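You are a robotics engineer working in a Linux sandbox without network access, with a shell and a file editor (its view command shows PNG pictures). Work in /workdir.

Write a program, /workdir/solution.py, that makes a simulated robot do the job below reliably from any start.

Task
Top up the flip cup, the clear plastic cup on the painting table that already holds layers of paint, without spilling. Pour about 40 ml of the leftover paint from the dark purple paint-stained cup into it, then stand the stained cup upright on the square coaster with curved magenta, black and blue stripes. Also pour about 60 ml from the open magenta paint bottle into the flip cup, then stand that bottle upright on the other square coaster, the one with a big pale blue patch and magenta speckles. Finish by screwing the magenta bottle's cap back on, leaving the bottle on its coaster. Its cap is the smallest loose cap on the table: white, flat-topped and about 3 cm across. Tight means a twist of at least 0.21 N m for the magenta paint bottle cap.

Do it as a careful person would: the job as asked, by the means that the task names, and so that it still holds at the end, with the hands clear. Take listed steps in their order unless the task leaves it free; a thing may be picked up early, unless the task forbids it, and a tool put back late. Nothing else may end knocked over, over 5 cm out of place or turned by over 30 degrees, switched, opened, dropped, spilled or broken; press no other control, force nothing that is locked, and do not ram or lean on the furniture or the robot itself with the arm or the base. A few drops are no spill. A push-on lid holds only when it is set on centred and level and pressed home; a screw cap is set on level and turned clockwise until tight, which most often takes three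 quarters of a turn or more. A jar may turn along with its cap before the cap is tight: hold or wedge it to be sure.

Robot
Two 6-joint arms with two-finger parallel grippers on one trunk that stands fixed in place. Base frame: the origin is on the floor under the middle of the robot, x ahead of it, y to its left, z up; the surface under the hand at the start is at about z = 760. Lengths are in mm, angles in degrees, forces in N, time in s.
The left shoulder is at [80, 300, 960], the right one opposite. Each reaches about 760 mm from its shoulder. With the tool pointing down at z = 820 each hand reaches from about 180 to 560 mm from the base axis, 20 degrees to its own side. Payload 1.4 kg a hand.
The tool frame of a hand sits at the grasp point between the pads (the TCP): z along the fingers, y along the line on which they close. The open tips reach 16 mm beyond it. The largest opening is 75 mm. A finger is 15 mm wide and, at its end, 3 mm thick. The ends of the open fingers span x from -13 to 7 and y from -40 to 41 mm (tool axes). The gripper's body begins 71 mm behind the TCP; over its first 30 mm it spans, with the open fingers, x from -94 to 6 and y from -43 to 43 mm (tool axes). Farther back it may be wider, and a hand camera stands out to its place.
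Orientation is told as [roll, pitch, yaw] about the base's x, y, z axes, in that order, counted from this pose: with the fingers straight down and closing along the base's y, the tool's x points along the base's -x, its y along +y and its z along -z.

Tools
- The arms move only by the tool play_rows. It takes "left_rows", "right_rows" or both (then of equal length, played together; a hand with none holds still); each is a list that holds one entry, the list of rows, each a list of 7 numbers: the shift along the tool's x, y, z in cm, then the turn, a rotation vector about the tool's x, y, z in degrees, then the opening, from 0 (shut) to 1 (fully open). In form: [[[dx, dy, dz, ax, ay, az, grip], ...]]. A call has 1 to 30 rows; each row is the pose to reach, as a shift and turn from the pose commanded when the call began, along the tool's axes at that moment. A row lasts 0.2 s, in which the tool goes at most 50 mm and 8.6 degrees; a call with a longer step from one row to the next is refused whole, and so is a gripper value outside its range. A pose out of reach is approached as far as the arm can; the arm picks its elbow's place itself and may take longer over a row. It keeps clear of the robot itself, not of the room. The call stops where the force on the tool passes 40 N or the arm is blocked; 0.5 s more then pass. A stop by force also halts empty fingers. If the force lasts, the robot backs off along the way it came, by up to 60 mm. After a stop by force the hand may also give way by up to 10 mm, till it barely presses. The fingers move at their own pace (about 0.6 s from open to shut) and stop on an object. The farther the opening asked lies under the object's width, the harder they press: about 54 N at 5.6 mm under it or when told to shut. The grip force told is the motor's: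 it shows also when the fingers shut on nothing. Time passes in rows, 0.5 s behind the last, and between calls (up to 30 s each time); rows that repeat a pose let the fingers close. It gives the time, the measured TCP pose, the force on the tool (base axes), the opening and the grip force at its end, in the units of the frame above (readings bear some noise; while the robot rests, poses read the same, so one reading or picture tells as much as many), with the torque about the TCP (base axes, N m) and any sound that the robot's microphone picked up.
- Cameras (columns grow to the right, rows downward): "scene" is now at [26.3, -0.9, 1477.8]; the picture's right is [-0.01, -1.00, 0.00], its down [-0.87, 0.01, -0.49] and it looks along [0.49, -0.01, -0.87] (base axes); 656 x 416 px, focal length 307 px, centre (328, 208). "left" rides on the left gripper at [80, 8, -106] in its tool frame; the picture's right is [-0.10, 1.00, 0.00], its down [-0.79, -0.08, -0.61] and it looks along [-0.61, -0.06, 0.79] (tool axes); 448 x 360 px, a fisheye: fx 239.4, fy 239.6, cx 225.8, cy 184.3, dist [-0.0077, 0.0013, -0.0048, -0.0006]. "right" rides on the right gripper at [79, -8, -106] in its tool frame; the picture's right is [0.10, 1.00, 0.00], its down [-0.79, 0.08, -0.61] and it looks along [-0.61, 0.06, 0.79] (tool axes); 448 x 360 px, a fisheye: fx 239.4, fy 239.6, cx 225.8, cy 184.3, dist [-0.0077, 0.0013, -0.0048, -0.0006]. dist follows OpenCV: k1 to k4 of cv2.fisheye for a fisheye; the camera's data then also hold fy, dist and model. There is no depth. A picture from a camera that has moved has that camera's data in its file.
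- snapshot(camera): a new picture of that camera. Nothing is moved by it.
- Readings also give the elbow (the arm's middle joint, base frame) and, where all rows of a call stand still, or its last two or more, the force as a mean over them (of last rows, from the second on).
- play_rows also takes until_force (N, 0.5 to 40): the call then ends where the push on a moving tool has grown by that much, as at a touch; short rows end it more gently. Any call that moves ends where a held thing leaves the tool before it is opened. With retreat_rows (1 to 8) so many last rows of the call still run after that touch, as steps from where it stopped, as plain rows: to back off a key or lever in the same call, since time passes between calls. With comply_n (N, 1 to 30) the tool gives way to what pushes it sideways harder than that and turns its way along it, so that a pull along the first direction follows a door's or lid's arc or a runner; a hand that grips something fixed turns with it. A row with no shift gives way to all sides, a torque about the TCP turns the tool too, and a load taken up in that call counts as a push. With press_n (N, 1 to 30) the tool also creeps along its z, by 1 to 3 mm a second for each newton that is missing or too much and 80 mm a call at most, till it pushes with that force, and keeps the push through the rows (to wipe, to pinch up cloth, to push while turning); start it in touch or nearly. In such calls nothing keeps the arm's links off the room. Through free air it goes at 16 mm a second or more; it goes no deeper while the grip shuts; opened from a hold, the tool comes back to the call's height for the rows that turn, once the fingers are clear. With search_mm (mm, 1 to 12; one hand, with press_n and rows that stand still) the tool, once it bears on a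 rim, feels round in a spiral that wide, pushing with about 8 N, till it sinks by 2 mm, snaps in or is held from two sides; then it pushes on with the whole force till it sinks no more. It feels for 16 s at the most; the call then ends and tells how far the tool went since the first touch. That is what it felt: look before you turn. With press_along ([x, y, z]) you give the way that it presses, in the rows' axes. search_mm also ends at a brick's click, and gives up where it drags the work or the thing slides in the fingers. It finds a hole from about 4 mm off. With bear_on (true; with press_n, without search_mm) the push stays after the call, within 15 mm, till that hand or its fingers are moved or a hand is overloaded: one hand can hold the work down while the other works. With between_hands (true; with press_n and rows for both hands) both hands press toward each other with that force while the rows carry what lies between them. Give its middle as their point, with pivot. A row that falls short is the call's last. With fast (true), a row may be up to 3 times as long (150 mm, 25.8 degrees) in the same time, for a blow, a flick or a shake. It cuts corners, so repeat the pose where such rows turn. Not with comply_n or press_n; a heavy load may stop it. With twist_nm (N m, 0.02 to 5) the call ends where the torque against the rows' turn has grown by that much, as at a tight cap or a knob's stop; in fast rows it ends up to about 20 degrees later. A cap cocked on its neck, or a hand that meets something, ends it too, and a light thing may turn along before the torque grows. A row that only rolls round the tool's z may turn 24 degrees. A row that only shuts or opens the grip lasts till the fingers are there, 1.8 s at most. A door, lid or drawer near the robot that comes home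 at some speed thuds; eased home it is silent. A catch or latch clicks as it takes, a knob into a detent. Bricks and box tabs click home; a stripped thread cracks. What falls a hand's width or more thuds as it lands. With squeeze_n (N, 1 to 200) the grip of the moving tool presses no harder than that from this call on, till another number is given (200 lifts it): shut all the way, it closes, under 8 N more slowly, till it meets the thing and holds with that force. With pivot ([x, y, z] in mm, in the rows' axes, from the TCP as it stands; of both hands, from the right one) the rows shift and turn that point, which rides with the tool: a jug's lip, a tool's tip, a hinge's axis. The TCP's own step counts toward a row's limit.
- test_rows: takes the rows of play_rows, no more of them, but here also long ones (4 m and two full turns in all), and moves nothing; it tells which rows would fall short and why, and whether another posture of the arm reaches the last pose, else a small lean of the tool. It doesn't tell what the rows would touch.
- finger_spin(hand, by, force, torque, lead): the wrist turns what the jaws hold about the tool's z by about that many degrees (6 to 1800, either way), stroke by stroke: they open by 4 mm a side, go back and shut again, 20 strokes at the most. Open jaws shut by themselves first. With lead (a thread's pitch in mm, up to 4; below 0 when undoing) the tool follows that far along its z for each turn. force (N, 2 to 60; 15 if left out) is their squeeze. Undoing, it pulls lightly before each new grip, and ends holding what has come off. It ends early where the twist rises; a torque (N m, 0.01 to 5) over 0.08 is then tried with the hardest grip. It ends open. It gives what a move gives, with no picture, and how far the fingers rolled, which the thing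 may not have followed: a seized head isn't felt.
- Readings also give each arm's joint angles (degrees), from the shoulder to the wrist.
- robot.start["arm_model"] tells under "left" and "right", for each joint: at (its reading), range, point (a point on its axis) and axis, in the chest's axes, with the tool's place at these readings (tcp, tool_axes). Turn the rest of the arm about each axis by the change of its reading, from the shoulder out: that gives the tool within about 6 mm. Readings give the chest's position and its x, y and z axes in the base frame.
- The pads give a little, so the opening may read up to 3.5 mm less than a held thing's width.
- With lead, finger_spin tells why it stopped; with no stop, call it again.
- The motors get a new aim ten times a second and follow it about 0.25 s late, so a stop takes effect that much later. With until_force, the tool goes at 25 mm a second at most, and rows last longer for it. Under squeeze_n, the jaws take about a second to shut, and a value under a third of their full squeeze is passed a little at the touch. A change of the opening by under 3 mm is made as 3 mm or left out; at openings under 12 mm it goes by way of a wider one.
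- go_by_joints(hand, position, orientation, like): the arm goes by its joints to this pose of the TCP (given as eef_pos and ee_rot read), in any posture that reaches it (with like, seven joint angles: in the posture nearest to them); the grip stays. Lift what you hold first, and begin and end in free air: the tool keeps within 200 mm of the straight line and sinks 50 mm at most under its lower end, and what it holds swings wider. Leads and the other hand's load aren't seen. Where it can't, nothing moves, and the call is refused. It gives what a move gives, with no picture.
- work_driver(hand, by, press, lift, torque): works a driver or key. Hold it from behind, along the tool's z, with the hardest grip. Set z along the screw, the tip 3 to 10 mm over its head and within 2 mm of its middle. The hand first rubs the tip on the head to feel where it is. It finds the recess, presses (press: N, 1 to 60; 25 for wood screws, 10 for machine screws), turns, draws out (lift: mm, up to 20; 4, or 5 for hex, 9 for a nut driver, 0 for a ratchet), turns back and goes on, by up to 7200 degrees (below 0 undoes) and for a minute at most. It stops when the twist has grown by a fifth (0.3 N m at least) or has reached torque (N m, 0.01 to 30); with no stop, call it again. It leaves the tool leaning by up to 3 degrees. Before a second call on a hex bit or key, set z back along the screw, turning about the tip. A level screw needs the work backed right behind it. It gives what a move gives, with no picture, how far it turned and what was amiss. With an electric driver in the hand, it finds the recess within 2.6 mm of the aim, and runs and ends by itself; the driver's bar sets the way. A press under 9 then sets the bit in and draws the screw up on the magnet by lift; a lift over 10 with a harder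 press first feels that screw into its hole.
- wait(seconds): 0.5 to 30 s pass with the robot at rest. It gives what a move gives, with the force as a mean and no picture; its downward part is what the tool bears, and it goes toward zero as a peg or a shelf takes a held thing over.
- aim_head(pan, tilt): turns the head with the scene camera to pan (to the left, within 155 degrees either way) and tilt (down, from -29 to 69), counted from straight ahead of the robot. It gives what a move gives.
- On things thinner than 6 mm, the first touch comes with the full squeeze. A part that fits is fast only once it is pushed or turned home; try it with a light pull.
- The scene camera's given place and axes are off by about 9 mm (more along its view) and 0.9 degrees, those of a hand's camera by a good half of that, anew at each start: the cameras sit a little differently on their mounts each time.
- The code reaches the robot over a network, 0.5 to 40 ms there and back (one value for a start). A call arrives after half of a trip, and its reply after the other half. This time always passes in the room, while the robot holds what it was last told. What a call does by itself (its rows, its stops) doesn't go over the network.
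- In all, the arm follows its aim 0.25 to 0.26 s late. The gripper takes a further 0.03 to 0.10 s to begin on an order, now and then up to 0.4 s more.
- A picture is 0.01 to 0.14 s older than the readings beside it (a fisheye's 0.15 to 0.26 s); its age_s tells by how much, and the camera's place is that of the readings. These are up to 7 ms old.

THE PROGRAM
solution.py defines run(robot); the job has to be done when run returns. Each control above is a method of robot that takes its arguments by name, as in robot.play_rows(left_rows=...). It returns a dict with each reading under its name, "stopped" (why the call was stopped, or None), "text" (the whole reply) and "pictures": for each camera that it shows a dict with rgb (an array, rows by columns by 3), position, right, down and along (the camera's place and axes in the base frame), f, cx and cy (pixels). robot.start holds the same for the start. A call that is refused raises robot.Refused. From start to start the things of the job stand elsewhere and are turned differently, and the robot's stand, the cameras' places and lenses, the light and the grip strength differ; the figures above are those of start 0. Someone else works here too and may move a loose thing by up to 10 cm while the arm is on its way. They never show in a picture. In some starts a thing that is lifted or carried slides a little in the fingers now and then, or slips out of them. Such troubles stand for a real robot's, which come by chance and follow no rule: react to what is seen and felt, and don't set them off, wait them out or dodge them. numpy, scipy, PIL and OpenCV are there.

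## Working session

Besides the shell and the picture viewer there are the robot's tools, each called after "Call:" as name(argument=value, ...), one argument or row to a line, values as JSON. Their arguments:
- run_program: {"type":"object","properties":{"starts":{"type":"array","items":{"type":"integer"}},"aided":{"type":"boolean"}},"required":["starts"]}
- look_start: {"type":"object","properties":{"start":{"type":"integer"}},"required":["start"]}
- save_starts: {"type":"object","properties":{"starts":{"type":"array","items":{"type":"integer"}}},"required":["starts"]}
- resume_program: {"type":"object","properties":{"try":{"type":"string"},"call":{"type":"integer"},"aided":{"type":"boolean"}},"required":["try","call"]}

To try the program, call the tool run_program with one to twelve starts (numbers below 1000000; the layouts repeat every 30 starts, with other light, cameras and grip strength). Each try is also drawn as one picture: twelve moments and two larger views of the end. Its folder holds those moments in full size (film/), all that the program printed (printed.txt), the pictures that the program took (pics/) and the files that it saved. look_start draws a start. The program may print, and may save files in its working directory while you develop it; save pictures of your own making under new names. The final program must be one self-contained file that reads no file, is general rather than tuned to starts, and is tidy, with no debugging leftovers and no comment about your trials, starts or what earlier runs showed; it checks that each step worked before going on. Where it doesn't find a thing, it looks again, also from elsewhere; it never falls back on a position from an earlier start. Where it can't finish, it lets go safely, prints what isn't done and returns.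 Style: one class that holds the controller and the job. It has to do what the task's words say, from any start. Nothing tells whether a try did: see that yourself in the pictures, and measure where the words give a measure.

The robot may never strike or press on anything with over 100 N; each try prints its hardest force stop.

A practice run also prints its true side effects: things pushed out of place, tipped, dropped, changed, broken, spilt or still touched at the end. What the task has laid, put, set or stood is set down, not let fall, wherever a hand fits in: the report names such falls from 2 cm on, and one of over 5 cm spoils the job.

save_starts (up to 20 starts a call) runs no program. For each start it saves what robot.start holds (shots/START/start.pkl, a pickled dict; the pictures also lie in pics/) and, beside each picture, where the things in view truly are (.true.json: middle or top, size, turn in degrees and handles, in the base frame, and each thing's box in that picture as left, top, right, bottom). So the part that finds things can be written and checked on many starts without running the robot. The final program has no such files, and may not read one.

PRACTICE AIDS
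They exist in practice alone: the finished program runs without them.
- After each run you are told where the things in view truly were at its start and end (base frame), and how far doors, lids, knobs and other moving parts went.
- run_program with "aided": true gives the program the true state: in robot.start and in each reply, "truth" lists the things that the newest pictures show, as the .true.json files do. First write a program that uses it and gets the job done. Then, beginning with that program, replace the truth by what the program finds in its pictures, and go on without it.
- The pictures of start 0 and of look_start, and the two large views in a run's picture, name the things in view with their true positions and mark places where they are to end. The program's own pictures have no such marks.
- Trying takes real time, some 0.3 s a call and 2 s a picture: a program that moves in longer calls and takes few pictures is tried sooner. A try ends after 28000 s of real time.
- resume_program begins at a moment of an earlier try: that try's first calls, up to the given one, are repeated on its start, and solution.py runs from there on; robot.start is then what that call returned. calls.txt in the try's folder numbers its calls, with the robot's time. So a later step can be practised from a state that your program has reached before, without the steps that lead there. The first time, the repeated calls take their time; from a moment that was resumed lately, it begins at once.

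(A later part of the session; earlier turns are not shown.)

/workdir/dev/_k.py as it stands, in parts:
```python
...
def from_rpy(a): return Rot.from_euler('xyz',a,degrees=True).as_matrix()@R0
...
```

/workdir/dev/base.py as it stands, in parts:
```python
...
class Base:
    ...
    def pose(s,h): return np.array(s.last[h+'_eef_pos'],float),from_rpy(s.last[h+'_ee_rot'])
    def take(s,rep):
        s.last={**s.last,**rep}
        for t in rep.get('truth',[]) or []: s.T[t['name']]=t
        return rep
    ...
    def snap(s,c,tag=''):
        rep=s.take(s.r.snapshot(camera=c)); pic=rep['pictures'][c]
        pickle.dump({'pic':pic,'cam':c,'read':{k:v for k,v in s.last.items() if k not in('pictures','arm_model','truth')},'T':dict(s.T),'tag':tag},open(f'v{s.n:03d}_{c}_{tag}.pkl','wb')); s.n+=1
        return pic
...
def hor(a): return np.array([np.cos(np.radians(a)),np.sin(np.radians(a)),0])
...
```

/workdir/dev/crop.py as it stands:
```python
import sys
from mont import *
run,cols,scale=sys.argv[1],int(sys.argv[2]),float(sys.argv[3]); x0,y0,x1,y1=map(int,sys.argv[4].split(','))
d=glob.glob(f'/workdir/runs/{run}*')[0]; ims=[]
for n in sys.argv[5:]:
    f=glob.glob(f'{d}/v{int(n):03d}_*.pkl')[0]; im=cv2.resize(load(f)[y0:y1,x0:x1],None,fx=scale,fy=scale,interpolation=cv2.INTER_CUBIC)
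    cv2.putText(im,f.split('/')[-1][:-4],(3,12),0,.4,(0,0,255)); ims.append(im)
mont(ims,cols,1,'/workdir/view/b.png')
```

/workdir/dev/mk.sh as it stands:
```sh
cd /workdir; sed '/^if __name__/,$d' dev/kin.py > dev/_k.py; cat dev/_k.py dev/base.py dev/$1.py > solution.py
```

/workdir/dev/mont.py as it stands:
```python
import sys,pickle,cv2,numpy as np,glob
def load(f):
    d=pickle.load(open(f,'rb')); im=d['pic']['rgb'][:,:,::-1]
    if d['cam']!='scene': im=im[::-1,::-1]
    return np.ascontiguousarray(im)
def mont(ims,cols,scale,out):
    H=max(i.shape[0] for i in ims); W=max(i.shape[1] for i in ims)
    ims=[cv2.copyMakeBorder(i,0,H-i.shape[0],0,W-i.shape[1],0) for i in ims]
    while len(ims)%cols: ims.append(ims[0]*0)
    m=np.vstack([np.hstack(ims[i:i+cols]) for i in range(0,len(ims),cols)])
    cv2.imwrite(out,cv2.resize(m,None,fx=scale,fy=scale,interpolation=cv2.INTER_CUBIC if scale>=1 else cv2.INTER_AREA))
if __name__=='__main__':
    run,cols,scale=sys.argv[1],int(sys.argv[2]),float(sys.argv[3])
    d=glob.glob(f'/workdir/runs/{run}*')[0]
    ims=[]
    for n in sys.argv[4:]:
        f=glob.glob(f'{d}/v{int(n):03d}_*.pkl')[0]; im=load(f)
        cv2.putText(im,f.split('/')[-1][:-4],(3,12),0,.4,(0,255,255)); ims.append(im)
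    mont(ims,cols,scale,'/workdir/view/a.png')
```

Call:
resume_program(
  try="009_start0",
  call=203,
  aided=true,
)

```text
start 0: the program ran to its end; ended at 262 s after 28 calls; force stops 0; side effects: magenta bottle is still touched; magenta bottle/cap is still touched; picture: runs/010_start0/film.png
truly, at the start (base frame, mm): paint stained cup middle [477.0, 259.0, 822.0], turned 174.0 degrees; flip cup middle [590.0, -34.0, 822.0], turned -175.0 degrees; magenta and black coaster middle [327.0, 208.0, 763.0], turned 76.0 degrees; magenta paint bottle middle [579.0, -152.0, 845.0], turned 139.0 degrees; pale blue and magenta coaster middle [441.0, -2.0, 763.0], turned -65.0 degrees; magenta paint bottle cap middle [420.0, -110.0, 768.0], turned -90.0 degrees; toothpick middle [677.0, 255.0, 761.0], turned -66.0 degrees; purple coated stir stick middle [700.0, -350.0, 761.0], turned -4.0 degrees; clean stir stick middle [696.0, -380.0, 761.0], turned -1.0 degrees; clean stir stick middle [692.0, -410.0, 761.0], turned 2.0 degrees; plastic riser middle [718.0, 476.0, 791.0], turned -90.0 degrees; orange stained stir stick middle [668.0, 56.0, 761.0], turned -85.0 degrees; plastic riser middle [739.0, 44.0, 791.0], turned -90.0 degrees
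truly, at the end (base frame, mm): paint stained cup middle [330.0, 196.0, 829.0], turned 164.0 degrees; flip cup middle [590.0, -33.0, 822.0], turned -175.0 degrees; magenta and black coaster middle [327.0, 208.0, 763.0], turned 75.0 degrees; magenta paint bottle middle [441.0, -11.0, 852.0], turned 161.0 degrees; pale blue and magenta coaster middle [441.0, -2.0, 763.0], turned -65.0 degrees; magenta paint bottle cap middle [442.0, -9.0, 946.0], turned -64.0 degrees; orange stained stir stick middle [668.0, 56.0, 761.0], turned -85.0 degrees; plastic riser middle [739.0, 44.0, 791.0], turned -90.0 degrees; purple coated stir stick middle [700.0, -350.0, 761.0], turned -4.0 degrees
3, -2.2] [-0.06, 0.0, -0.04] w 74.9 0.1
 left t 249.7 cmd [442.8  -7.9 842.9] err [-2.8  1.3 -8. ] [ 0.1  1.3 -0.2] F [2.7, -1.0, -2.3] [-0.04, -0.04, -0.05] w 74.9 0.1
  settled 2 [ 1.4 -0.6 -0.1] [ 0.2 -0.4  0.2]
 left t 252.6 cmd [442.8  -7.9 842.9] err [-2.4  1.  -6.6] [ 0.   1.2 -0.2] F [0.6, 0.8, 0.5] [-0.14, -0.08, -0.09] w 55.8 32.5
{'name': 'magenta paint bottle', 'centre': [441.0, -11.0, 852.0], 'size': [58.0, 58.0, 170.0], 'yaw': 161.0, 'tilt': 1, 'foot_top_z': [767.0, 938.0]}
 right t 254.2 cmd [441.1 -14.6 993.8] err [-1.3 -1.   7.4] [ 0.4 -1.1 -1. ] F [-8.8, -6.5, -4.7] [0.06, -0.09, -0.06] w 30.7 15.9
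 right t 254.9 cmd [439.5 -12.7 969.3] err [-0.7 -1.3  6.3] [ 0.2 -0.9 -1. ] F [-7.9, -6.1, -3.8] [-0.02, -0.1, -0.05] w 30.7 16.0
 right t 255.6 cmd [438.7 -12.4 967.9] err [ 0.  -1.2  7.7] [ 0.1 -0.9 -1.1] F [-0.6, -0.3, 0.6] [-0.08, -0.02, -0.04] w 30.7 15.9
 right t 256.3 cmd [438.  -12.3 966.4] err [ 1.  -0.4  4.3] [ 0.1 -0.9 -1.1] F [6.1, 4.1, 2.2] [-0.07, 0.07, -0.07] w 30.7 15.8
  settled 2 [ 1.1  0.9 -3.3] [ 0. -0. -0.]
{'name': 'magenta paint bottle cap', 'centre': [443.0, -16.0, 956.0], 'size': [32.0, 31.0, 17.0], 'yaw': -64.0, 'tilt': 1, 'foot_top_z': [948.0, 965.0]}
 right t 257.4 cmd [435.2  -8.6 962.2] err [ 0.3 -0.6  2.4] [ 0.  -0.6 -0.6] F [4.4, 2.5, 1.1] [-0.09, 0.03, 0.01] w 30.7 16.0
 right t 258.1 cmd [435.6  -8.1 963.5] err [-0.4 -0.7  1.1] [-0.1 -0.3 -0.2] F [-0.3, -1.1, -1.1] [-0.02, 0.0, 0.05] w 30.7 16.5
 right t 258.8 cmd [436.3  -7.8 964.7] err [-1.  -1.1  0.1] [-0.1  0.1 -0.2] F [-3.9, -4.8, -3.7] [-0.01, -0.05, -0.03] w 30.7 16.3
  settled 2 [-0.6 -0.3 -1.2] [0.  0.4 0. ]
{'name': 'magenta paint bottle cap', 'centre': [439.0, -11.0, 951.0], 'size': [32.0, 31.0, 17.0], 'yaw': -64.0, 'tilt': 1, 'foot_top_z': [942.0, 960.0]} [441.0, -11.0, 852.0]
 right t 259.9 cmd [438.7  -7.5 958.6] err [-0.8  1.   4.2] [ 0.3 -0.3 -0.4] F [2.8, 2.0, 1.1] [-0.02, 0.06, 0.03] w 30.7 16.7
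 right t 260.6 cmd [438.7  -9.4 954.3] err [-0.4  1.7  5.2] [ 0.6 -0.4 -0.6] F [4.5, 2.9, 2.2] [0.0, 0.05, -0.03] w 30.7 16.2
 right t 261.8 cmd [438.4 -10.2 952.9] err [-0.6  3.   6.5] [ 0.7 -0.7 -0.4] F [-3.2, -1.8, -0.4] [0.07, 0.04, 0.01] w 30.7 16.6
  settled 2 [-0.1  1.4  1.4] [ 0.1 -0.3  0.2]
{'name': 'magenta paint bottle cap', 'centre': [442.0, -9.0, 946.0], 'size': [32.0, 31.0, 17.0], 'yaw': -64.0, 'tilt': 0, 'foot_top_z': [937.0, 954.0]} [441.0, -11.0, 852.0]
[438.36598227 -10.19746899 952.94      ] [ -0.21632368 -24.34657404  40.67262844]
```

```bash
cd /workdir; python3 dev/mont.py 010 3 .8 2 3 4 5 6 7; tail -1 runs/010_start0/calls.txt;  grep ">>" runs/010_start0/printed.txt
```

```text
231 262.1 s snapshot
```

View /workdir/view/a.png

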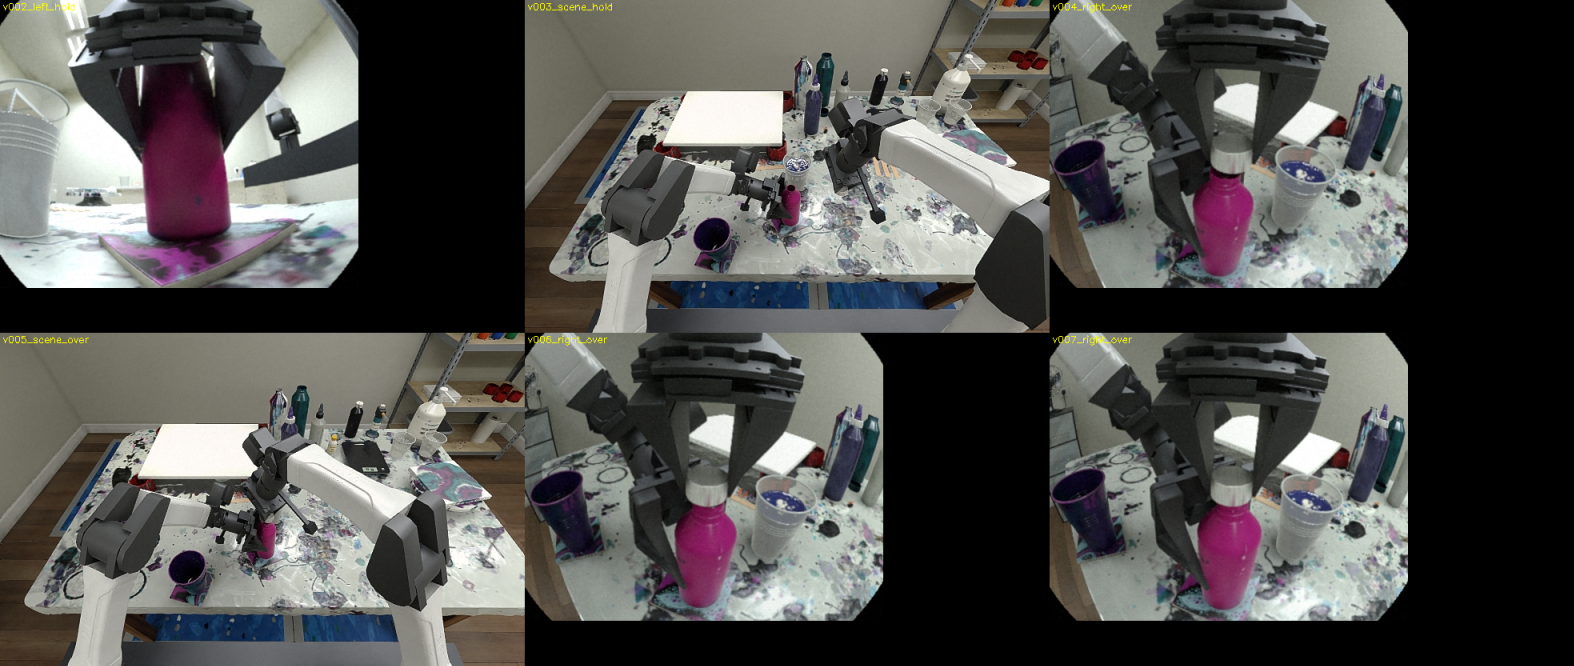

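```bash
cd /workdir; cat > dev/e8.py <<'E'
def run(robot):
    b=Base(robot)
    b.cmd['right']=(np.array([438.4,-10.2,952.9]),from_rpy([-.2,-24.35,40.67])); b.grip['right']=0
    def st():
        b.snap('right','s'); t=b.T['magenta paint bottle cap']; u=b.T['magenta paint bottle']
        print('CAP',t['centre'],t['yaw'],t['tilt'],'BOT',u['centre'],u['yaw'],u['tilt'],{k:v for k,v in t.items() if k not in('name','centre','size','yaw','tilt','foot_top_z')},'tcp',b.pose('right')[0])
    def call(rows,**kw):
        rep=b.take(robot.play_rows(right_rows=[[[float(x) for x in r] for r in rows]],**kw))
        print(rep['time_s'],rep['right_wrist_force'],rep['right_ft_torque'],rep['right_ee_rot'],rep['right_gripper_width'],rep['stopped'],[l for l in rep['text'].split('\n') if not l.startswith(('left_','right_','chest','head','time','left joints allow','right joints allow'))])
    up=b.cmd['right'][1].T@[0,0,1.]
    piv=[float(x) for x in b.cmd['right'][1].T@(4*hor(40)+[0,0,-12])]
    call([[0]*7]*5,press_n=6,press_along=[float(-x) for x in up],search_mm=5); st()
    def turn(a,g,n,**kw): call([[0,0,0,*(up*a*k/n),g] for k in range(1,n+1)],pivot=piv,**kw)
    turn(-35,0,7,twist_nm=.3); st()
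    for i in range(7):
        call([[0,0,0,0,0,0,.58]]*3); turn(70,.58,12); st()
        call([[0]*7]*5,squeeze_n=30)
        turn(-70,0,14,twist_nm=.3); st()
E
sh dev/mk.sh e8
```

```text
(no output)
```

Call:
resume_program(
  try="010_start0",
  call=231,
  aided=true,
)

```text
start 0: the program ran to its end; ended at 337 s after 46 calls; force stops 0; side effects: magenta bottle is still touched; magenta bottle/cap is still touched; picture: runs/011_start0/film.png
truly, at the start (base frame, mm): paint stained cup middle [477.0, 259.0, 822.0], turned 174.0 degrees; flip cup middle [590.0, -34.0, 822.0], turned -175.0 degrees; magenta and black coaster middle [327.0, 208.0, 763.0], turned 76.0 degrees; magenta paint bottle middle [579.0, -152.0, 845.0], turned 139.0 degrees; pale blue and magenta coaster middle [441.0, -2.0, 763.0], turned -65.0 degrees; magenta paint bottle cap middle [420.0, -110.0, 768.0], turned -90.0 degrees; toothpick middle [677.0, 255.0, 761.0], turned -66.0 degrees; purple coated stir stick middle [700.0, -350.0, 761.0], turned -4.0 degrees; clean stir stick middle [696.0, -380.0, 761.0], turned -1.0 degrees; clean stir stick middle [692.0, -410.0, 761.0], turned 2.0 degrees; plastic riser middle [718.0, 476.0, 791.0], turned -90.0 degrees; orange stained stir stick middle [668.0, 56.0, 761.0], turned -85.0 degrees; plastic riser middle [739.0, 44.0, 791.0], turned -90.0 degrees
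truly, at the end (base frame, mm): paint stained cup middle [330.0, 196.0, 829.0], turned 164.0 degrees; flip cup middle [590.0, -33.0, 822.0], turned -175.0 degrees; magenta and black coaster middle [327.0, 208.0, 763.0], turned 75.0 degrees; magenta paint bottle middle [455.0, 3.0, 853.0], turned 160.0 degrees; pale blue and magenta coaster middle [441.0, -2.0, 763.0], turned -65.0 degrees; magenta paint bottle cap middle [457.0, 9.0, 933.0], turned 29.0 degrees; orange stained stir stick middle [668.0, 56.0, 761.0], turned -85.0 degrees; plastic riser middle [739.0, 44.0, 791.0], turned -90.0 degrees; toothpick middle [677.0, 255.0, 761.0], turned -66.0 degrees; purple coated stir stick middle [700.0, -350.0, 761.0], turned -4.0 degrees; purple paint bottle middle [883.0, -104.0, 872.0], turned -90.0 degrees; purple paint bottle cap middle [883.0, -104.0, 1000.0], turned -90.0 degrees
he measured one']
CAP [441.0, -14.0, 933.0] 34.0 2 BOT [441.0, -12.0, 853.0] 159.0 2 {} tcp [441.8  -7.3 949.6]
314.1 [0.0, -0.9, -1.0] [0.01, -0.01, -0.04] [-1.2, -27.3, 57.5] 43.6 None []
317.1 [-13.5, -6.7, -6.4] [0.23, -0.44, -0.05] [-5.2, -24.7, 125.6] 43.6 None ['right hand out of reach, approached as far as the arm can: row 12 (row 12: joint 4 at its end (1 is at the shoulder); short by 2.0 mm and 3.0 degrees)']
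CAP [444.0, -11.0, 932.0] 35.0 1 BOT [443.0, -9.0, 852.0] 159.0 1 {} tcp [447.6  -5.2 953. ]
319.4 [-6.4, -2.9, 0.4] [0.27, -0.32, -0.12] [-5.5, -25.1, 125.6] 31.0 None []
320.7 [-6.5, -4.6, -4.1] [0.06, -0.05, -0.21] [-5.7, -26.0, 118.1] 30.4 stopped in row 3 (right hand): the torque grew by the amount asked; the commanded pose is now the measured one ['stopped in row 3 (right hand): the torque grew by the amount asked; the commanded pose is now the measured one']
CAP [447.0, -7.0, 932.0] 33.0 0 BOT [446.0, -7.0, 852.0] 159.0 0 {} tcp [445.7  -2.7 953.4]
322.8 [0.6, -0.6, 0.1] [-0.01, 0.01, 0.01] [-5.7, -26.0, 118.0] 43.2 None []
324.0 [4.2, 3.5, 0.5] [0.09, -0.04, -0.04] [-7.8, -24.7, 130.1] 43.2 None ['right hand out of reach, approached as far as the arm can: row 3 (row 3: joint 4 at its end (1 is at the shoulder); short by 2.0 mm and 6.0 degrees)']
CAP [448.0, -5.0, 932.0] 33.0 1 BOT [447.0, -5.0, 852.0] 159.0 1 {} tcp [450.3   1.2 956.3]
326.3 [-7.6, -3.6, 0.6] [0.31, -0.44, -0.04] [-7.3, -24.9, 129.8] 30.7 None []
327.3 [-6.4, -3.8, -3.6] [-0.01, 0.1, -0.16] [-7.8, -25.1, 127.5] 30.7 stopped in row 3 (right hand): the torque grew by the amount asked; the commanded pose is now the measured one ['stopped in row 3 (right hand): the torque grew by the amount asked; the commanded pose is now the measured one']
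CAP [450.0, -2.0, 932.0] 29.0 1 BOT [450.0, -3.0, 852.0] 160.0 1 {} tcp [4.494e+02 6.000e-01 9.546e+02]
329.0 [0.3, 0.2, -0.4] [0.02, 0.01, 0.0] [-7.8, -25.1, 127.3] 43.6 None []
329.9 [-9.2, -5.0, -4.2] [0.24, -0.42, 0.0] [-10.1, -24.1, 134.7] 43.9 None ['right hand out of reach, approached as far as the arm can: row 2 (row 2: joint 4 at its end (1 is at the shoulder); short by 1.0 mm and 6.0 degrees)']
CAP [451.0, -2.0, 932.0] 29.0 1 BOT [450.0, -3.0, 852.0] 160.0 1 {} tcp [453.2   4.1 959.3]
333.7 [-2.6, -1.0, -0.7] [0.19, -0.09, -0.06] [-10.6, -25.0, 134.8] 0.0 None []
337.0 [3.8, 0.6, 4.3] [-0.01, 0.06, 0.1] [-3.2, -33.3, 63.0] 0.0 None []
CAP [457.0, 9.0, 933.0] 29.0 5 BOT [455.0, 3.0, 853.0] 160.0 5 {} tcp [449.    5.  964.8]
```

```bash
cd /workdir; cat runs/011_start0/printed.txt | cut -c1-330; python3 dev/crop.py 011 8 1.6 160,130,290,300 $(seq 0 15)
```

```text
270.0 [0.2, 0.5, 0.5] [-0.07, 0.07, -0.01] [-0.4, -27.3, 40.2] 30.7 stopped in row 5 (right hand): it sank and bears again, or is held from two sides; the commanded pose is now the measured one ['the right tool went since the first touch: [2.4, 1.3, -11.2]', 'stopped in row 5 (right hand): it sank and bears again, or is held fro
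CAP [444.0, -8.0, 935.0] -63.0 1 BOT [442.0, -9.0, 853.0] 160.0 1 {} tcp [440.8  -6.6 948.3]
272.0 [-7.1, -8.2, -4.7] [0.09, -0.09, 0.12] [1.2, -26.7, 5.0] 30.7 None []
CAP [444.0, -10.0, 935.0] -98.0 1 BOT [442.0, -10.0, 852.0] 160.0 1 {} tcp [438.5  -5.3 947.3]
273.7 [-0.4, -0.4, 1.0] [0.01, 0.0, 0.0] [1.3, -26.7, 5.0] 43.6 None []
276.8 [-9.8, -6.6, -3.1] [0.03, -0.07, 0.03] [-2.8, -26.7, 76.2] 43.6 None []
CAP [444.0, -10.0, 935.0] -98.0 1 BOT [442.0, -10.0, 852.0] 160.0 1 {} tcp [442.4  -7.9 949.7]
278.9 [-2.5, -0.7, 0.4] [-0.02, -0.09, 0.01] [-2.8, -26.8, 76.1] 31.0 None []
282.2 [-4.6, -4.8, -0.2] [-0.13, -0.03, 0.1] [1.0, -27.1, 5.3] 31.0 None []
CAP [443.0, -13.0, 934.0] -167.0 2 BOT [442.0, -11.0, 853.0] 159.0 1 {} tcp [440.   -7.5 949.4]
284.4 [-1.1, 0.6, 0.3] [-0.01, 0.03, 0.01] [0.9, -27.1, 5.4] 43.9 None []
287.5 [-9.4, -4.6, -2.9] [0.02, -0.08, -0.06] [-2.4, -26.6, 75.8] 43.9 None []
CAP [443.0, -13.0, 934.0] -167.0 1 BOT [442.0, -11.0, 853.0] 159.0 1 {} tcp [442.1  -8.6 948.9]
289.7 [-4.0, -1.6, -0.2] [0.01, -0.13, -0.01] [-2.4, -26.6, 75.9] 31.0 None []
293.0 [-7.3, -7.8, 0.7] [0.16, -0.11, 0.12] [1.2, -27.1, 4.9] 31.0 None []
CAP [442.0, -13.0, 934.0] 123.0 2 BOT [442.0, -11.0, 853.0] 159.0 2 {} tcp [441.4  -7.7 948.8]
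295.2 [0.5, -0.2, 0.4] [-0.01, -0.02, 0.04] [1.2, -27.1, 4.8] 43.9 None []
298.1 [0.3, 0.8, 0.3] [-0.05, -0.03, -0.04] [-2.6, -26.5, 75.8] 43.9 None []
CAP [442.0, -13.0, 934.0] 123.0 2 BOT [442.0, -11.0, 853.0] 159.0 2 {} tcp [442.5  -8.  949.6]
300.2 [-1.6, -0.1, 0.5] [-0.09, -0.07, -0.02] [-2.6, -26.6, 76.1] 30.4 None []
303.6 [-1.6, -4.4, 1.0] [0.14, 0.08, 0.09] [1.3, -27.2, 4.7] 30.4 None []
CAP [441.0, -14.0, 933.0] 53.0 2 BOT [442.0, -12.0, 853.0] 159.0 2 {} tcp [442.2  -8.  949.1]
305.3 [-0.8, -0.1, 0.0] [-0.02, -0.01, -0.02] [1.3, -27.3, 4.7] 43.2 None []
308.2 [1.5, 0.9, 0.3] [-0.03, -0.01, -0.09] [-2.7, -26.8, 75.9] 43.2 None []
CAP [441.0, -14.0, 933.0] 53.0 2 BOT [442.0, -11.0, 853.0] 159.0 2 {} tcp [442.4  -8.  949.8]
310.4 [-5.5, -3.3, 0.5] [-0.05, -0.15, -0.04] [-2.5, -26.6, 76.1] 30.4 None []
312.8 [-0.3, 0.6, 0.3] [0.02, 0.06, -0.05] [-1.2, -27.2, 57.3] 30.4 stopped in row 5 (right hand): the torque grew by the amount asked; the commanded pose is now the measured one ['stopped in row 5 (right hand): the torque grew by the amount asked; the commanded pose is now the measured one']
CAP [441.0, -14.0, 933.0] 34.0 2 BOT [441.0, -12.0, 853.0] 159.0 2 {} tcp [441.8  -7.3 949.6]
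314.1 [0.0, -0.9, -1.0] [0.01, -0.01, -0.04] [-1.2, -27.3, 57.5] 43.6 None []
317.1 [-13.5, -6.7, -6.4] [0.23, -0.44, -0.05] [-5.2, -24.7, 125.6] 43.6 None ['right hand out of reach, approached as far as the arm can: row 12 (row 12: joint 4 at its end (1 is at the shoulder); short by 2.0 mm and 3.0 degrees)']
CAP [444.0, -11.0, 932.0] 35.0 1 BOT [443.0, -9.0, 852.0] 159.0 1 {} tcp [447.6  -5.2 953. ]
319.4 [-6.4, -2.9, 0.4] [0.27, -0.32, -0.12] [-5.5, -25.1, 125.6] 31.0 None []
320.7 [-6.5, -4.6, -4.1] [0.06, -0.05, -0.21] [-5.7, -26.0, 118.1] 30.4 stopped in row 3 (right hand): the torque grew by the amount asked; the commanded pose is now the measured one ['stopped in row 3 (right hand): the torque grew by the amount asked; the commanded pose is now the measured one']
CAP [447.0, -7.0, 932.0] 33.0 0 BOT [446.0, -7.0, 852.0] 159.0 0 {} tcp [445.7  -2.7 953.4]
322.8 [0.6, -0.6, 0.1] [-0.01, 0.01, 0.01] [-5.7, -26.0, 118.0] 43.2 None []
324.0 [4.2, 3.5, 0.5] [0.09, -0.04, -0.04] [-7.8, -24.7, 130.1] 43.2 None ['right hand out of reach, approached as far as the arm can: row 3 (row 3: joint 4 at its end (1 is at the shoulder); short by 2.0 mm and 6.0 degrees)']
CAP [448.0, -5.0, 932.0] 33.0 1 BOT [447.0, -5.0, 852.0] 159.0 1 {} tcp [450.3   1.2 956.3]
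326.3 [-7.6, -3.6, 0.6] [0.31, -0.44, -0.04] [-7.3, -24.9, 129.8] 30.7 None []
327.3 [-6.4, -3.8, -3.6] [-0.01, 0.1, -0.16] [-7.8, -25.1, 127.5] 30.7 stopped in row 3 (right hand): the torque grew by the amount asked; the commanded pose is now the measured one ['stopped in row 3 (right hand): the torque grew by the amount asked; the commanded pose is now the measured one']
CAP [450.0, -2.0, 932.0] 29.0 1 BOT [450.0, -3.0, 852.0] 160.0 1 {} tcp [4.494e+02 6.000e-01 9.546e+02]
329.0 [0.3, 0.2, -0.4] [0.02, 0.01, 0.0] [-7.8, -25.1, 127.3] 43.6 None []
329.9 [-9.2, -5.0, -4.2] [0.24, -0.42, 0.0] [-10.1, -24.1, 134.7] 43.9 None ['right hand out of reach, approached as far as the arm can: row 2 (row 2: joint 4 at its end (1 is at the shoulder); short by 1.0 mm and 6.0 degrees)']
CAP [451.0, -2.0, 932.0] 29.0 1 BOT [450.0, -3.0, 852.0] 160.0 1 {} tcp [453.2   4.1 959.3]
333.7 [-2.6, -1.0, -0.7] [0.19, -0.09, -0.06] [-10.6, -25.0, 134.8] 0.0 None []
337.0 [3.8, 0.6, 4.3] [-0.01, 0.06, 0.1] [-3.2, -33.3, 63.0] 0.0 None []
CAP [457.0, 9.0, 933.0] 29.0 5 BOT [455.0, 3.0, 853.0] 160.0 5 {} tcp [449.    5.  964.8]
```

View /workdir/view/b.png

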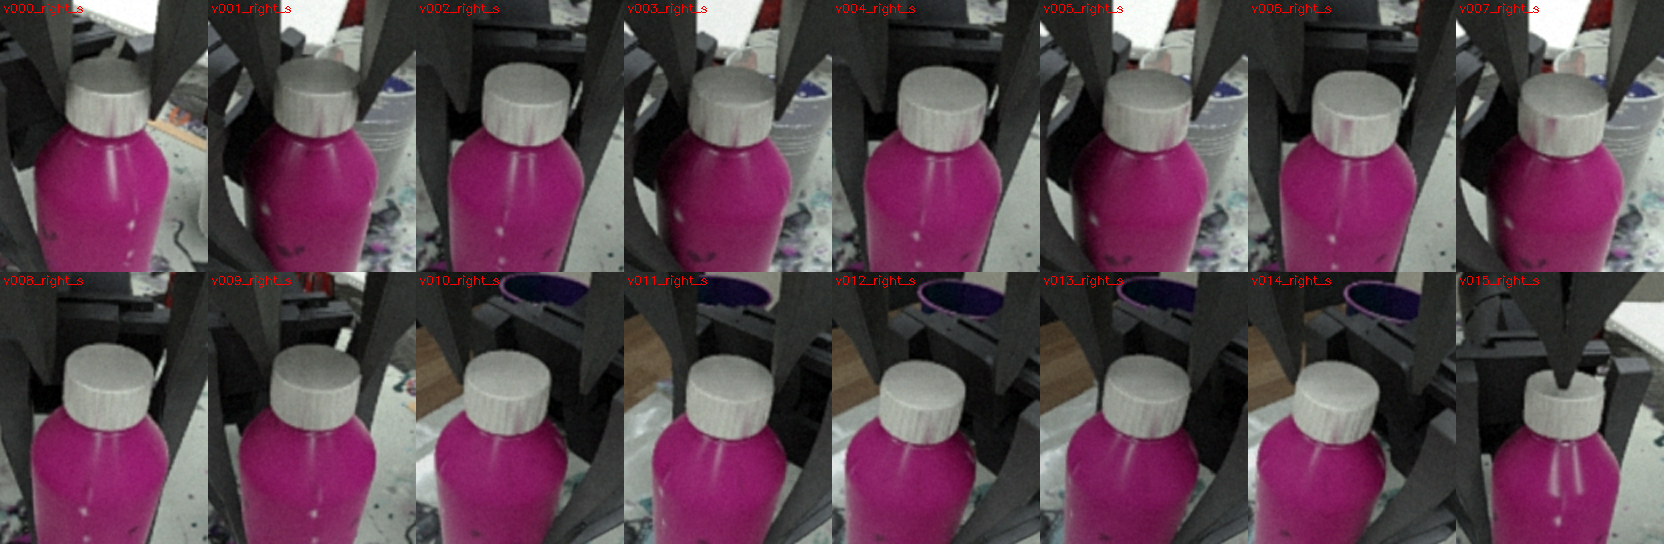

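```bash
cd /workdir; ls; ls dev runs; cat dev/kin.py dev/base.py
```

```text
dev
pics
runs
shots
solution.py
start0
view
dev:
_k.py
base.py
crop.py
e1.py
e2.py
e3.py
e4.py
e5.py
e6.py
e7.py
e8.py
kin.py
lay.py
mk.sh
mont.py
ov.py
t1.py
t2.py
t3.py
t4.py
t5.py
t5h.py
t6.py
t7.py
vis.py

runs:
002_start0
003_start0
004_start0
005_start0
006_start0
007_start0
008_start0
009_start0
010_start0
011_start0
import numpy as np
from scipy.spatial.transform import Rotation as Rot
R0=np.diag([-1.,1,-1])
def rv(v): return Rot.from_rotvec(np.asarray(v,float),degrees=True).as_matrix()
def rvec(R): return Rot.from_matrix(R).as_rotvec(degrees=True)
def from_rpy(a): return Rot.from_euler('xyz',a,degrees=True).as_matrix()@R0
def to_rpy(R): return Rot.from_matrix(R@R0).as_euler('xyz',degrees=True)
def unit(v): v=np.asarray(v,float); return v/np.linalg.norm(v)
def fk_model(m,q,chest=np.array([0,0,960.])):
    R=np.eye(3); t=np.zeros(3)
    for i in range(7):
        a=np.array(m['axis'][i]); p=np.array(m['point'][i])
        if not a.any(): continue
        Ri=rv(unit(a)*(q[i]-m['at'][i]))
        t=t+R@(p-Ri@p); R=R@Ri
    return R@np.array(m['tcp'])+t+chest, R@np.array(m['tool_axes']).T
L1,L2,L3=264.0,252.25,73.9
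WR=np.array([-44.0,0,-166.5])
RANGE=np.array([[-148,173],[-88,118],[0,0],[2,175],[-88,88],[2,178],[-118,118.]])
def ik(side,p,R):
    s=1 if side=='left' else -1
    W=p+R@WR-np.array([60,300*s,960.])
    az=np.arctan2(W[1],W[0]); r=np.hypot(W[0],W[1])-20
    c,n=np.cos(az),np.sin(az)
    Rl=np.array([[c,n,0],[-n,c,0],[0,0,1]])@R
    z=Rl[:,2]
    yaw=np.arcsin(np.clip(z[1],-1,1)); pit=np.arctan2(-z[2],z[0])
    d=np.array([np.cos(pit),0,-np.sin(pit)]); x0=np.array([-np.sin(pit),0,-np.cos(pit)])
    y0=np.cross(z,x0)
    roll=np.arctan2(Rl[:,0]@y0,Rl[:,0]@x0)
    a,b=r-L3*d[0],W[2]-L3*d[2]
    D=np.hypot(a,b)
    ce=(D*D-L1*L1-L2*L2)/(2*L1*L2)
    e=np.arccos(np.clip(ce,-1,1))
    up=np.arctan2(b,a)+np.arctan2(L2*np.sin(e),L1+L2*np.cos(e))
    dg=np.degrees
    q=np.array([-s*dg(az),90-dg(up),0,dg(e)+13.75,dg(pit)+dg(up-e)-13.75,90+s*dg(yaw),-s*dg(roll)])
    m=np.minimum(q-RANGE[:,0],RANGE[:,1]-q); m[2]=99
    return q,min(m.min(),(L1+L2-D)/2)
def fk(side,q):
    s=1 if side=='left' else -1
    A=rv([0,0,-s*q[0]]); up=90-q[1]; fore=up-q[3]+13.75; pit=q[4]+13.75-fore
    d=lambda a:np.array([np.cos(np.radians(a)),0,np.sin(np.radians(a))])
    W=np.array([20.,0,0])+L1*d(up)+L2*d(fore)+L3*d(-pit)
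    R=A@rv([0,pit-90,0])@R0@rv([-s*(q[5]-90),0,0])@rv([0,0,-s*q[6]])
    return np.array([60,300*s,960.])+A@W-R@WR,R
if __name__=='__main__':
    import pickle
    d=pickle.load(open('shots/0/start.pkl','rb'))
    rng=np.random.default_rng(0)
    for side in('left','right'):
        m=d['arm_model'][side]
        for k in range(4):
            q=np.array(m['at'])+rng.uniform(-40,40,7)*[1,1,0,1,.5,1,2]
            p,R=fk_model(m,q)
            print(np.round(fk(side,q)[0]-p,2),np.round(rvec(fk(side,q)[1]@R.T),2),np.round(ik(side,p,R)[0]-q,2))
        print(np.round(from_rpy(d[side+'_ee_rot'])-np.array(m['tool_axes']).T,3))
import pickle, time, json
class Base:
    def __init__(s,robot):
        s.r=robot; s.last=robot.start; s.log=[]; s.n=0
        s.cmd={h:s.pose(h) for h in('left','right')}
        s.grip={'left':1.,'right':1.}
        s.T={t['name']:t for t in robot.start.get('truth',[])}
    def pose(s,h): return np.array(s.last[h+'_eef_pos'],float),from_rpy(s.last[h+'_ee_rot'])
    def take(s,rep):
        s.last={**s.last,**rep}
        for t in rep.get('truth',[]) or []: s.T[t['name']]=t
        return rep
    def rows(s,h,path,grip=None,step=30.,turn=6.):
        p0,R0_=s.cmd[h]; out=[]; pa,Ra=p0,R0_
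        g=s.grip[h] if grip is None else grip
        for pb,Rb in path:
            w=rvec(Ra.T@Rb); n=max(1,int(np.ceil(max(np.linalg.norm(pb-pa)/step,np.linalg.norm(w)/turn))))
            for k in range(1,n+1): out.append((pa+(pb-pa)*k/n,Ra@rv(w*k/n)))
            pa,Ra=pb,Rb
        return out,g
    def move(s,h,p,R,grip=None,step=30.,turn=6.,hold=0,**kw):
        ps,g=s.rows(h,[(np.array(p,float),R)],grip,step,turn); s.grip[h]=g
        ps+=[ps[-1]]*hold
        for i in range(0,len(ps),30):
            p0,R0_=s.cmd[h]
            rows=[[*(R0_.T@(a-p0)/10),*rvec(R0_.T@B),g] for a,B in ps[i:i+30]]
            rep=s.take(s.r.play_rows(**{h+'_rows':[[[float(x) for x in r] for r in rows]]},**kw))
            s.cmd[h]=ps[i:i+30][-1]
            if rep['stopped']:
                print('STOP',rep['stopped']); s.cmd[h]=s.pose(h); break
        s.show(h)
        return rep
    def show(s,h,tag=''):
        a,B=s.pose(h); p,R=s.cmd[h]
        print(tag,h,'t',s.last['time_s'],'cmd',np.round(p,1),'err',np.round(a-p,1),np.round(rvec(B@R.T),1),'F',s.last[h+'_wrist_force'],s.last[h+'_ft_torque'],'w',s.last[h+'_gripper_width'],s.last[h+'_grip_force'])
    def joints(s,h,p,R):
        q,m=ik(h,np.array(p,float),R)
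        rep=s.take(s.r.go_by_joints(hand=h,position=[float(x) for x in p],orientation=[float(x) for x in to_rpy(R)],like=[float(x) for x in q]))
        s.cmd[h]=(np.array(p,float),R); s.show(h,'J'); return rep
    def snap(s,c,tag=''):
        rep=s.take(s.r.snapshot(camera=c)); pic=rep['pictures'][c]
        pickle.dump({'pic':pic,'cam':c,'read':{k:v for k,v in s.last.items() if k not in('pictures','arm_model','truth')},'T':dict(s.T),'tag':tag},open(f'v{s.n:03d}_{c}_{tag}.pkl','wb')); s.n+=1
        return pic
def frame(az,pitch,roll=0):
    return rv([0,0,az])@rv([0,pitch-90,0])@R0@rv([0,0,roll])
def look(h,target,dist,az,elev,off=18):
    R=frame(az,elev+off)
    d=rv([0,0,az])@np.array([np.cos(np.radians(elev)),0,-np.sin(np.radians(elev))])
    c=np.array(target,float)-dist*d
    return c-R@np.array([80,8 if h=='left' else -8,-106.]),R
def follow(s,h,path,grip=None,step=30.,turn=6.,hold=0,**kw):
    ps,g=s.rows(h,path,grip,step,turn); s.grip[h]=g
    ps+=[ps[-1]]*hold
    for i in range(0,len(ps),30):
        p0,R0_=s.cmd[h]
        rows=[[*(R0_.T@(a-p0)/10),*rvec(R0_.T@B),g] for a,B in ps[i:i+30]]
        rep=s.take(s.r.play_rows(**{h+'_rows':[[[float(x) for x in r] for r in rows]]},**kw))
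        s.cmd[h]=ps[i:i+30][-1]
        if rep['stopped']:
            print('STOP',rep['stopped']); s.cmd[h]=s.pose(h); break
    s.show(h)
    extra=[l for l in rep['text'].split('\n') if not l.startswith(('left_','right_','chest','head','time','left joints allow','right joints allow'))]
    if extra: print('   >>',extra)
    return rep
def swing(s,h,p,R,**kw):
    a=ik(h,*s.cmd[h])[0]; b,m=ik(h,np.array(p,float),R); print('swing',np.round(b),round(m))
    n=int(np.abs(a-b).max()/4)+1
    return s.follow(h,[fk(h,a+(b-a)*k/n) for k in range(1,n)]+[(np.array(p,float),R)],**kw)
Base.follow=follow; Base.swing=swing
def pour(lip,th,phi,psi,G,g,H,r):
    d=np.array([np.cos(np.radians(phi)),np.sin(np.radians(phi)),0])
    Q=rv(np.cross([0,0,1],d)*th); Z=rv([0,0,psi])
    return lip+Q@(Z@g-d*r-[0,0,H]),Q@Z@G
def settle(s,h,p,R,n=3,tol=1.0,**kw):
    p=np.array(p,float)
    for k in range(n):
        a,B=s.pose(h); e=p-a; w=rvec(R@B.T)
        if np.linalg.norm(e)<tol and np.linalg.norm(w)<.4: break
        c,C=s.cmd[h]; s.follow(h,[(c+e*.9,rv(w*.9)@C)],**kw)
    a,B=s.pose(h); print('  settled',k,np.round(a-p,1),np.round(rvec(B@R.T),1))
Base.settle=settle
def hor(a): return np.array([np.cos(np.radians(a)),np.sin(np.radians(a)),0])
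def go(s,h,p,R,**kw):
    a,B=s.pose(h); c,C=s.cmd[h]
    return s.follow(h,[(np.array(p,float)+c-a,C@B.T@R)],**kw)
Base.go=go
```

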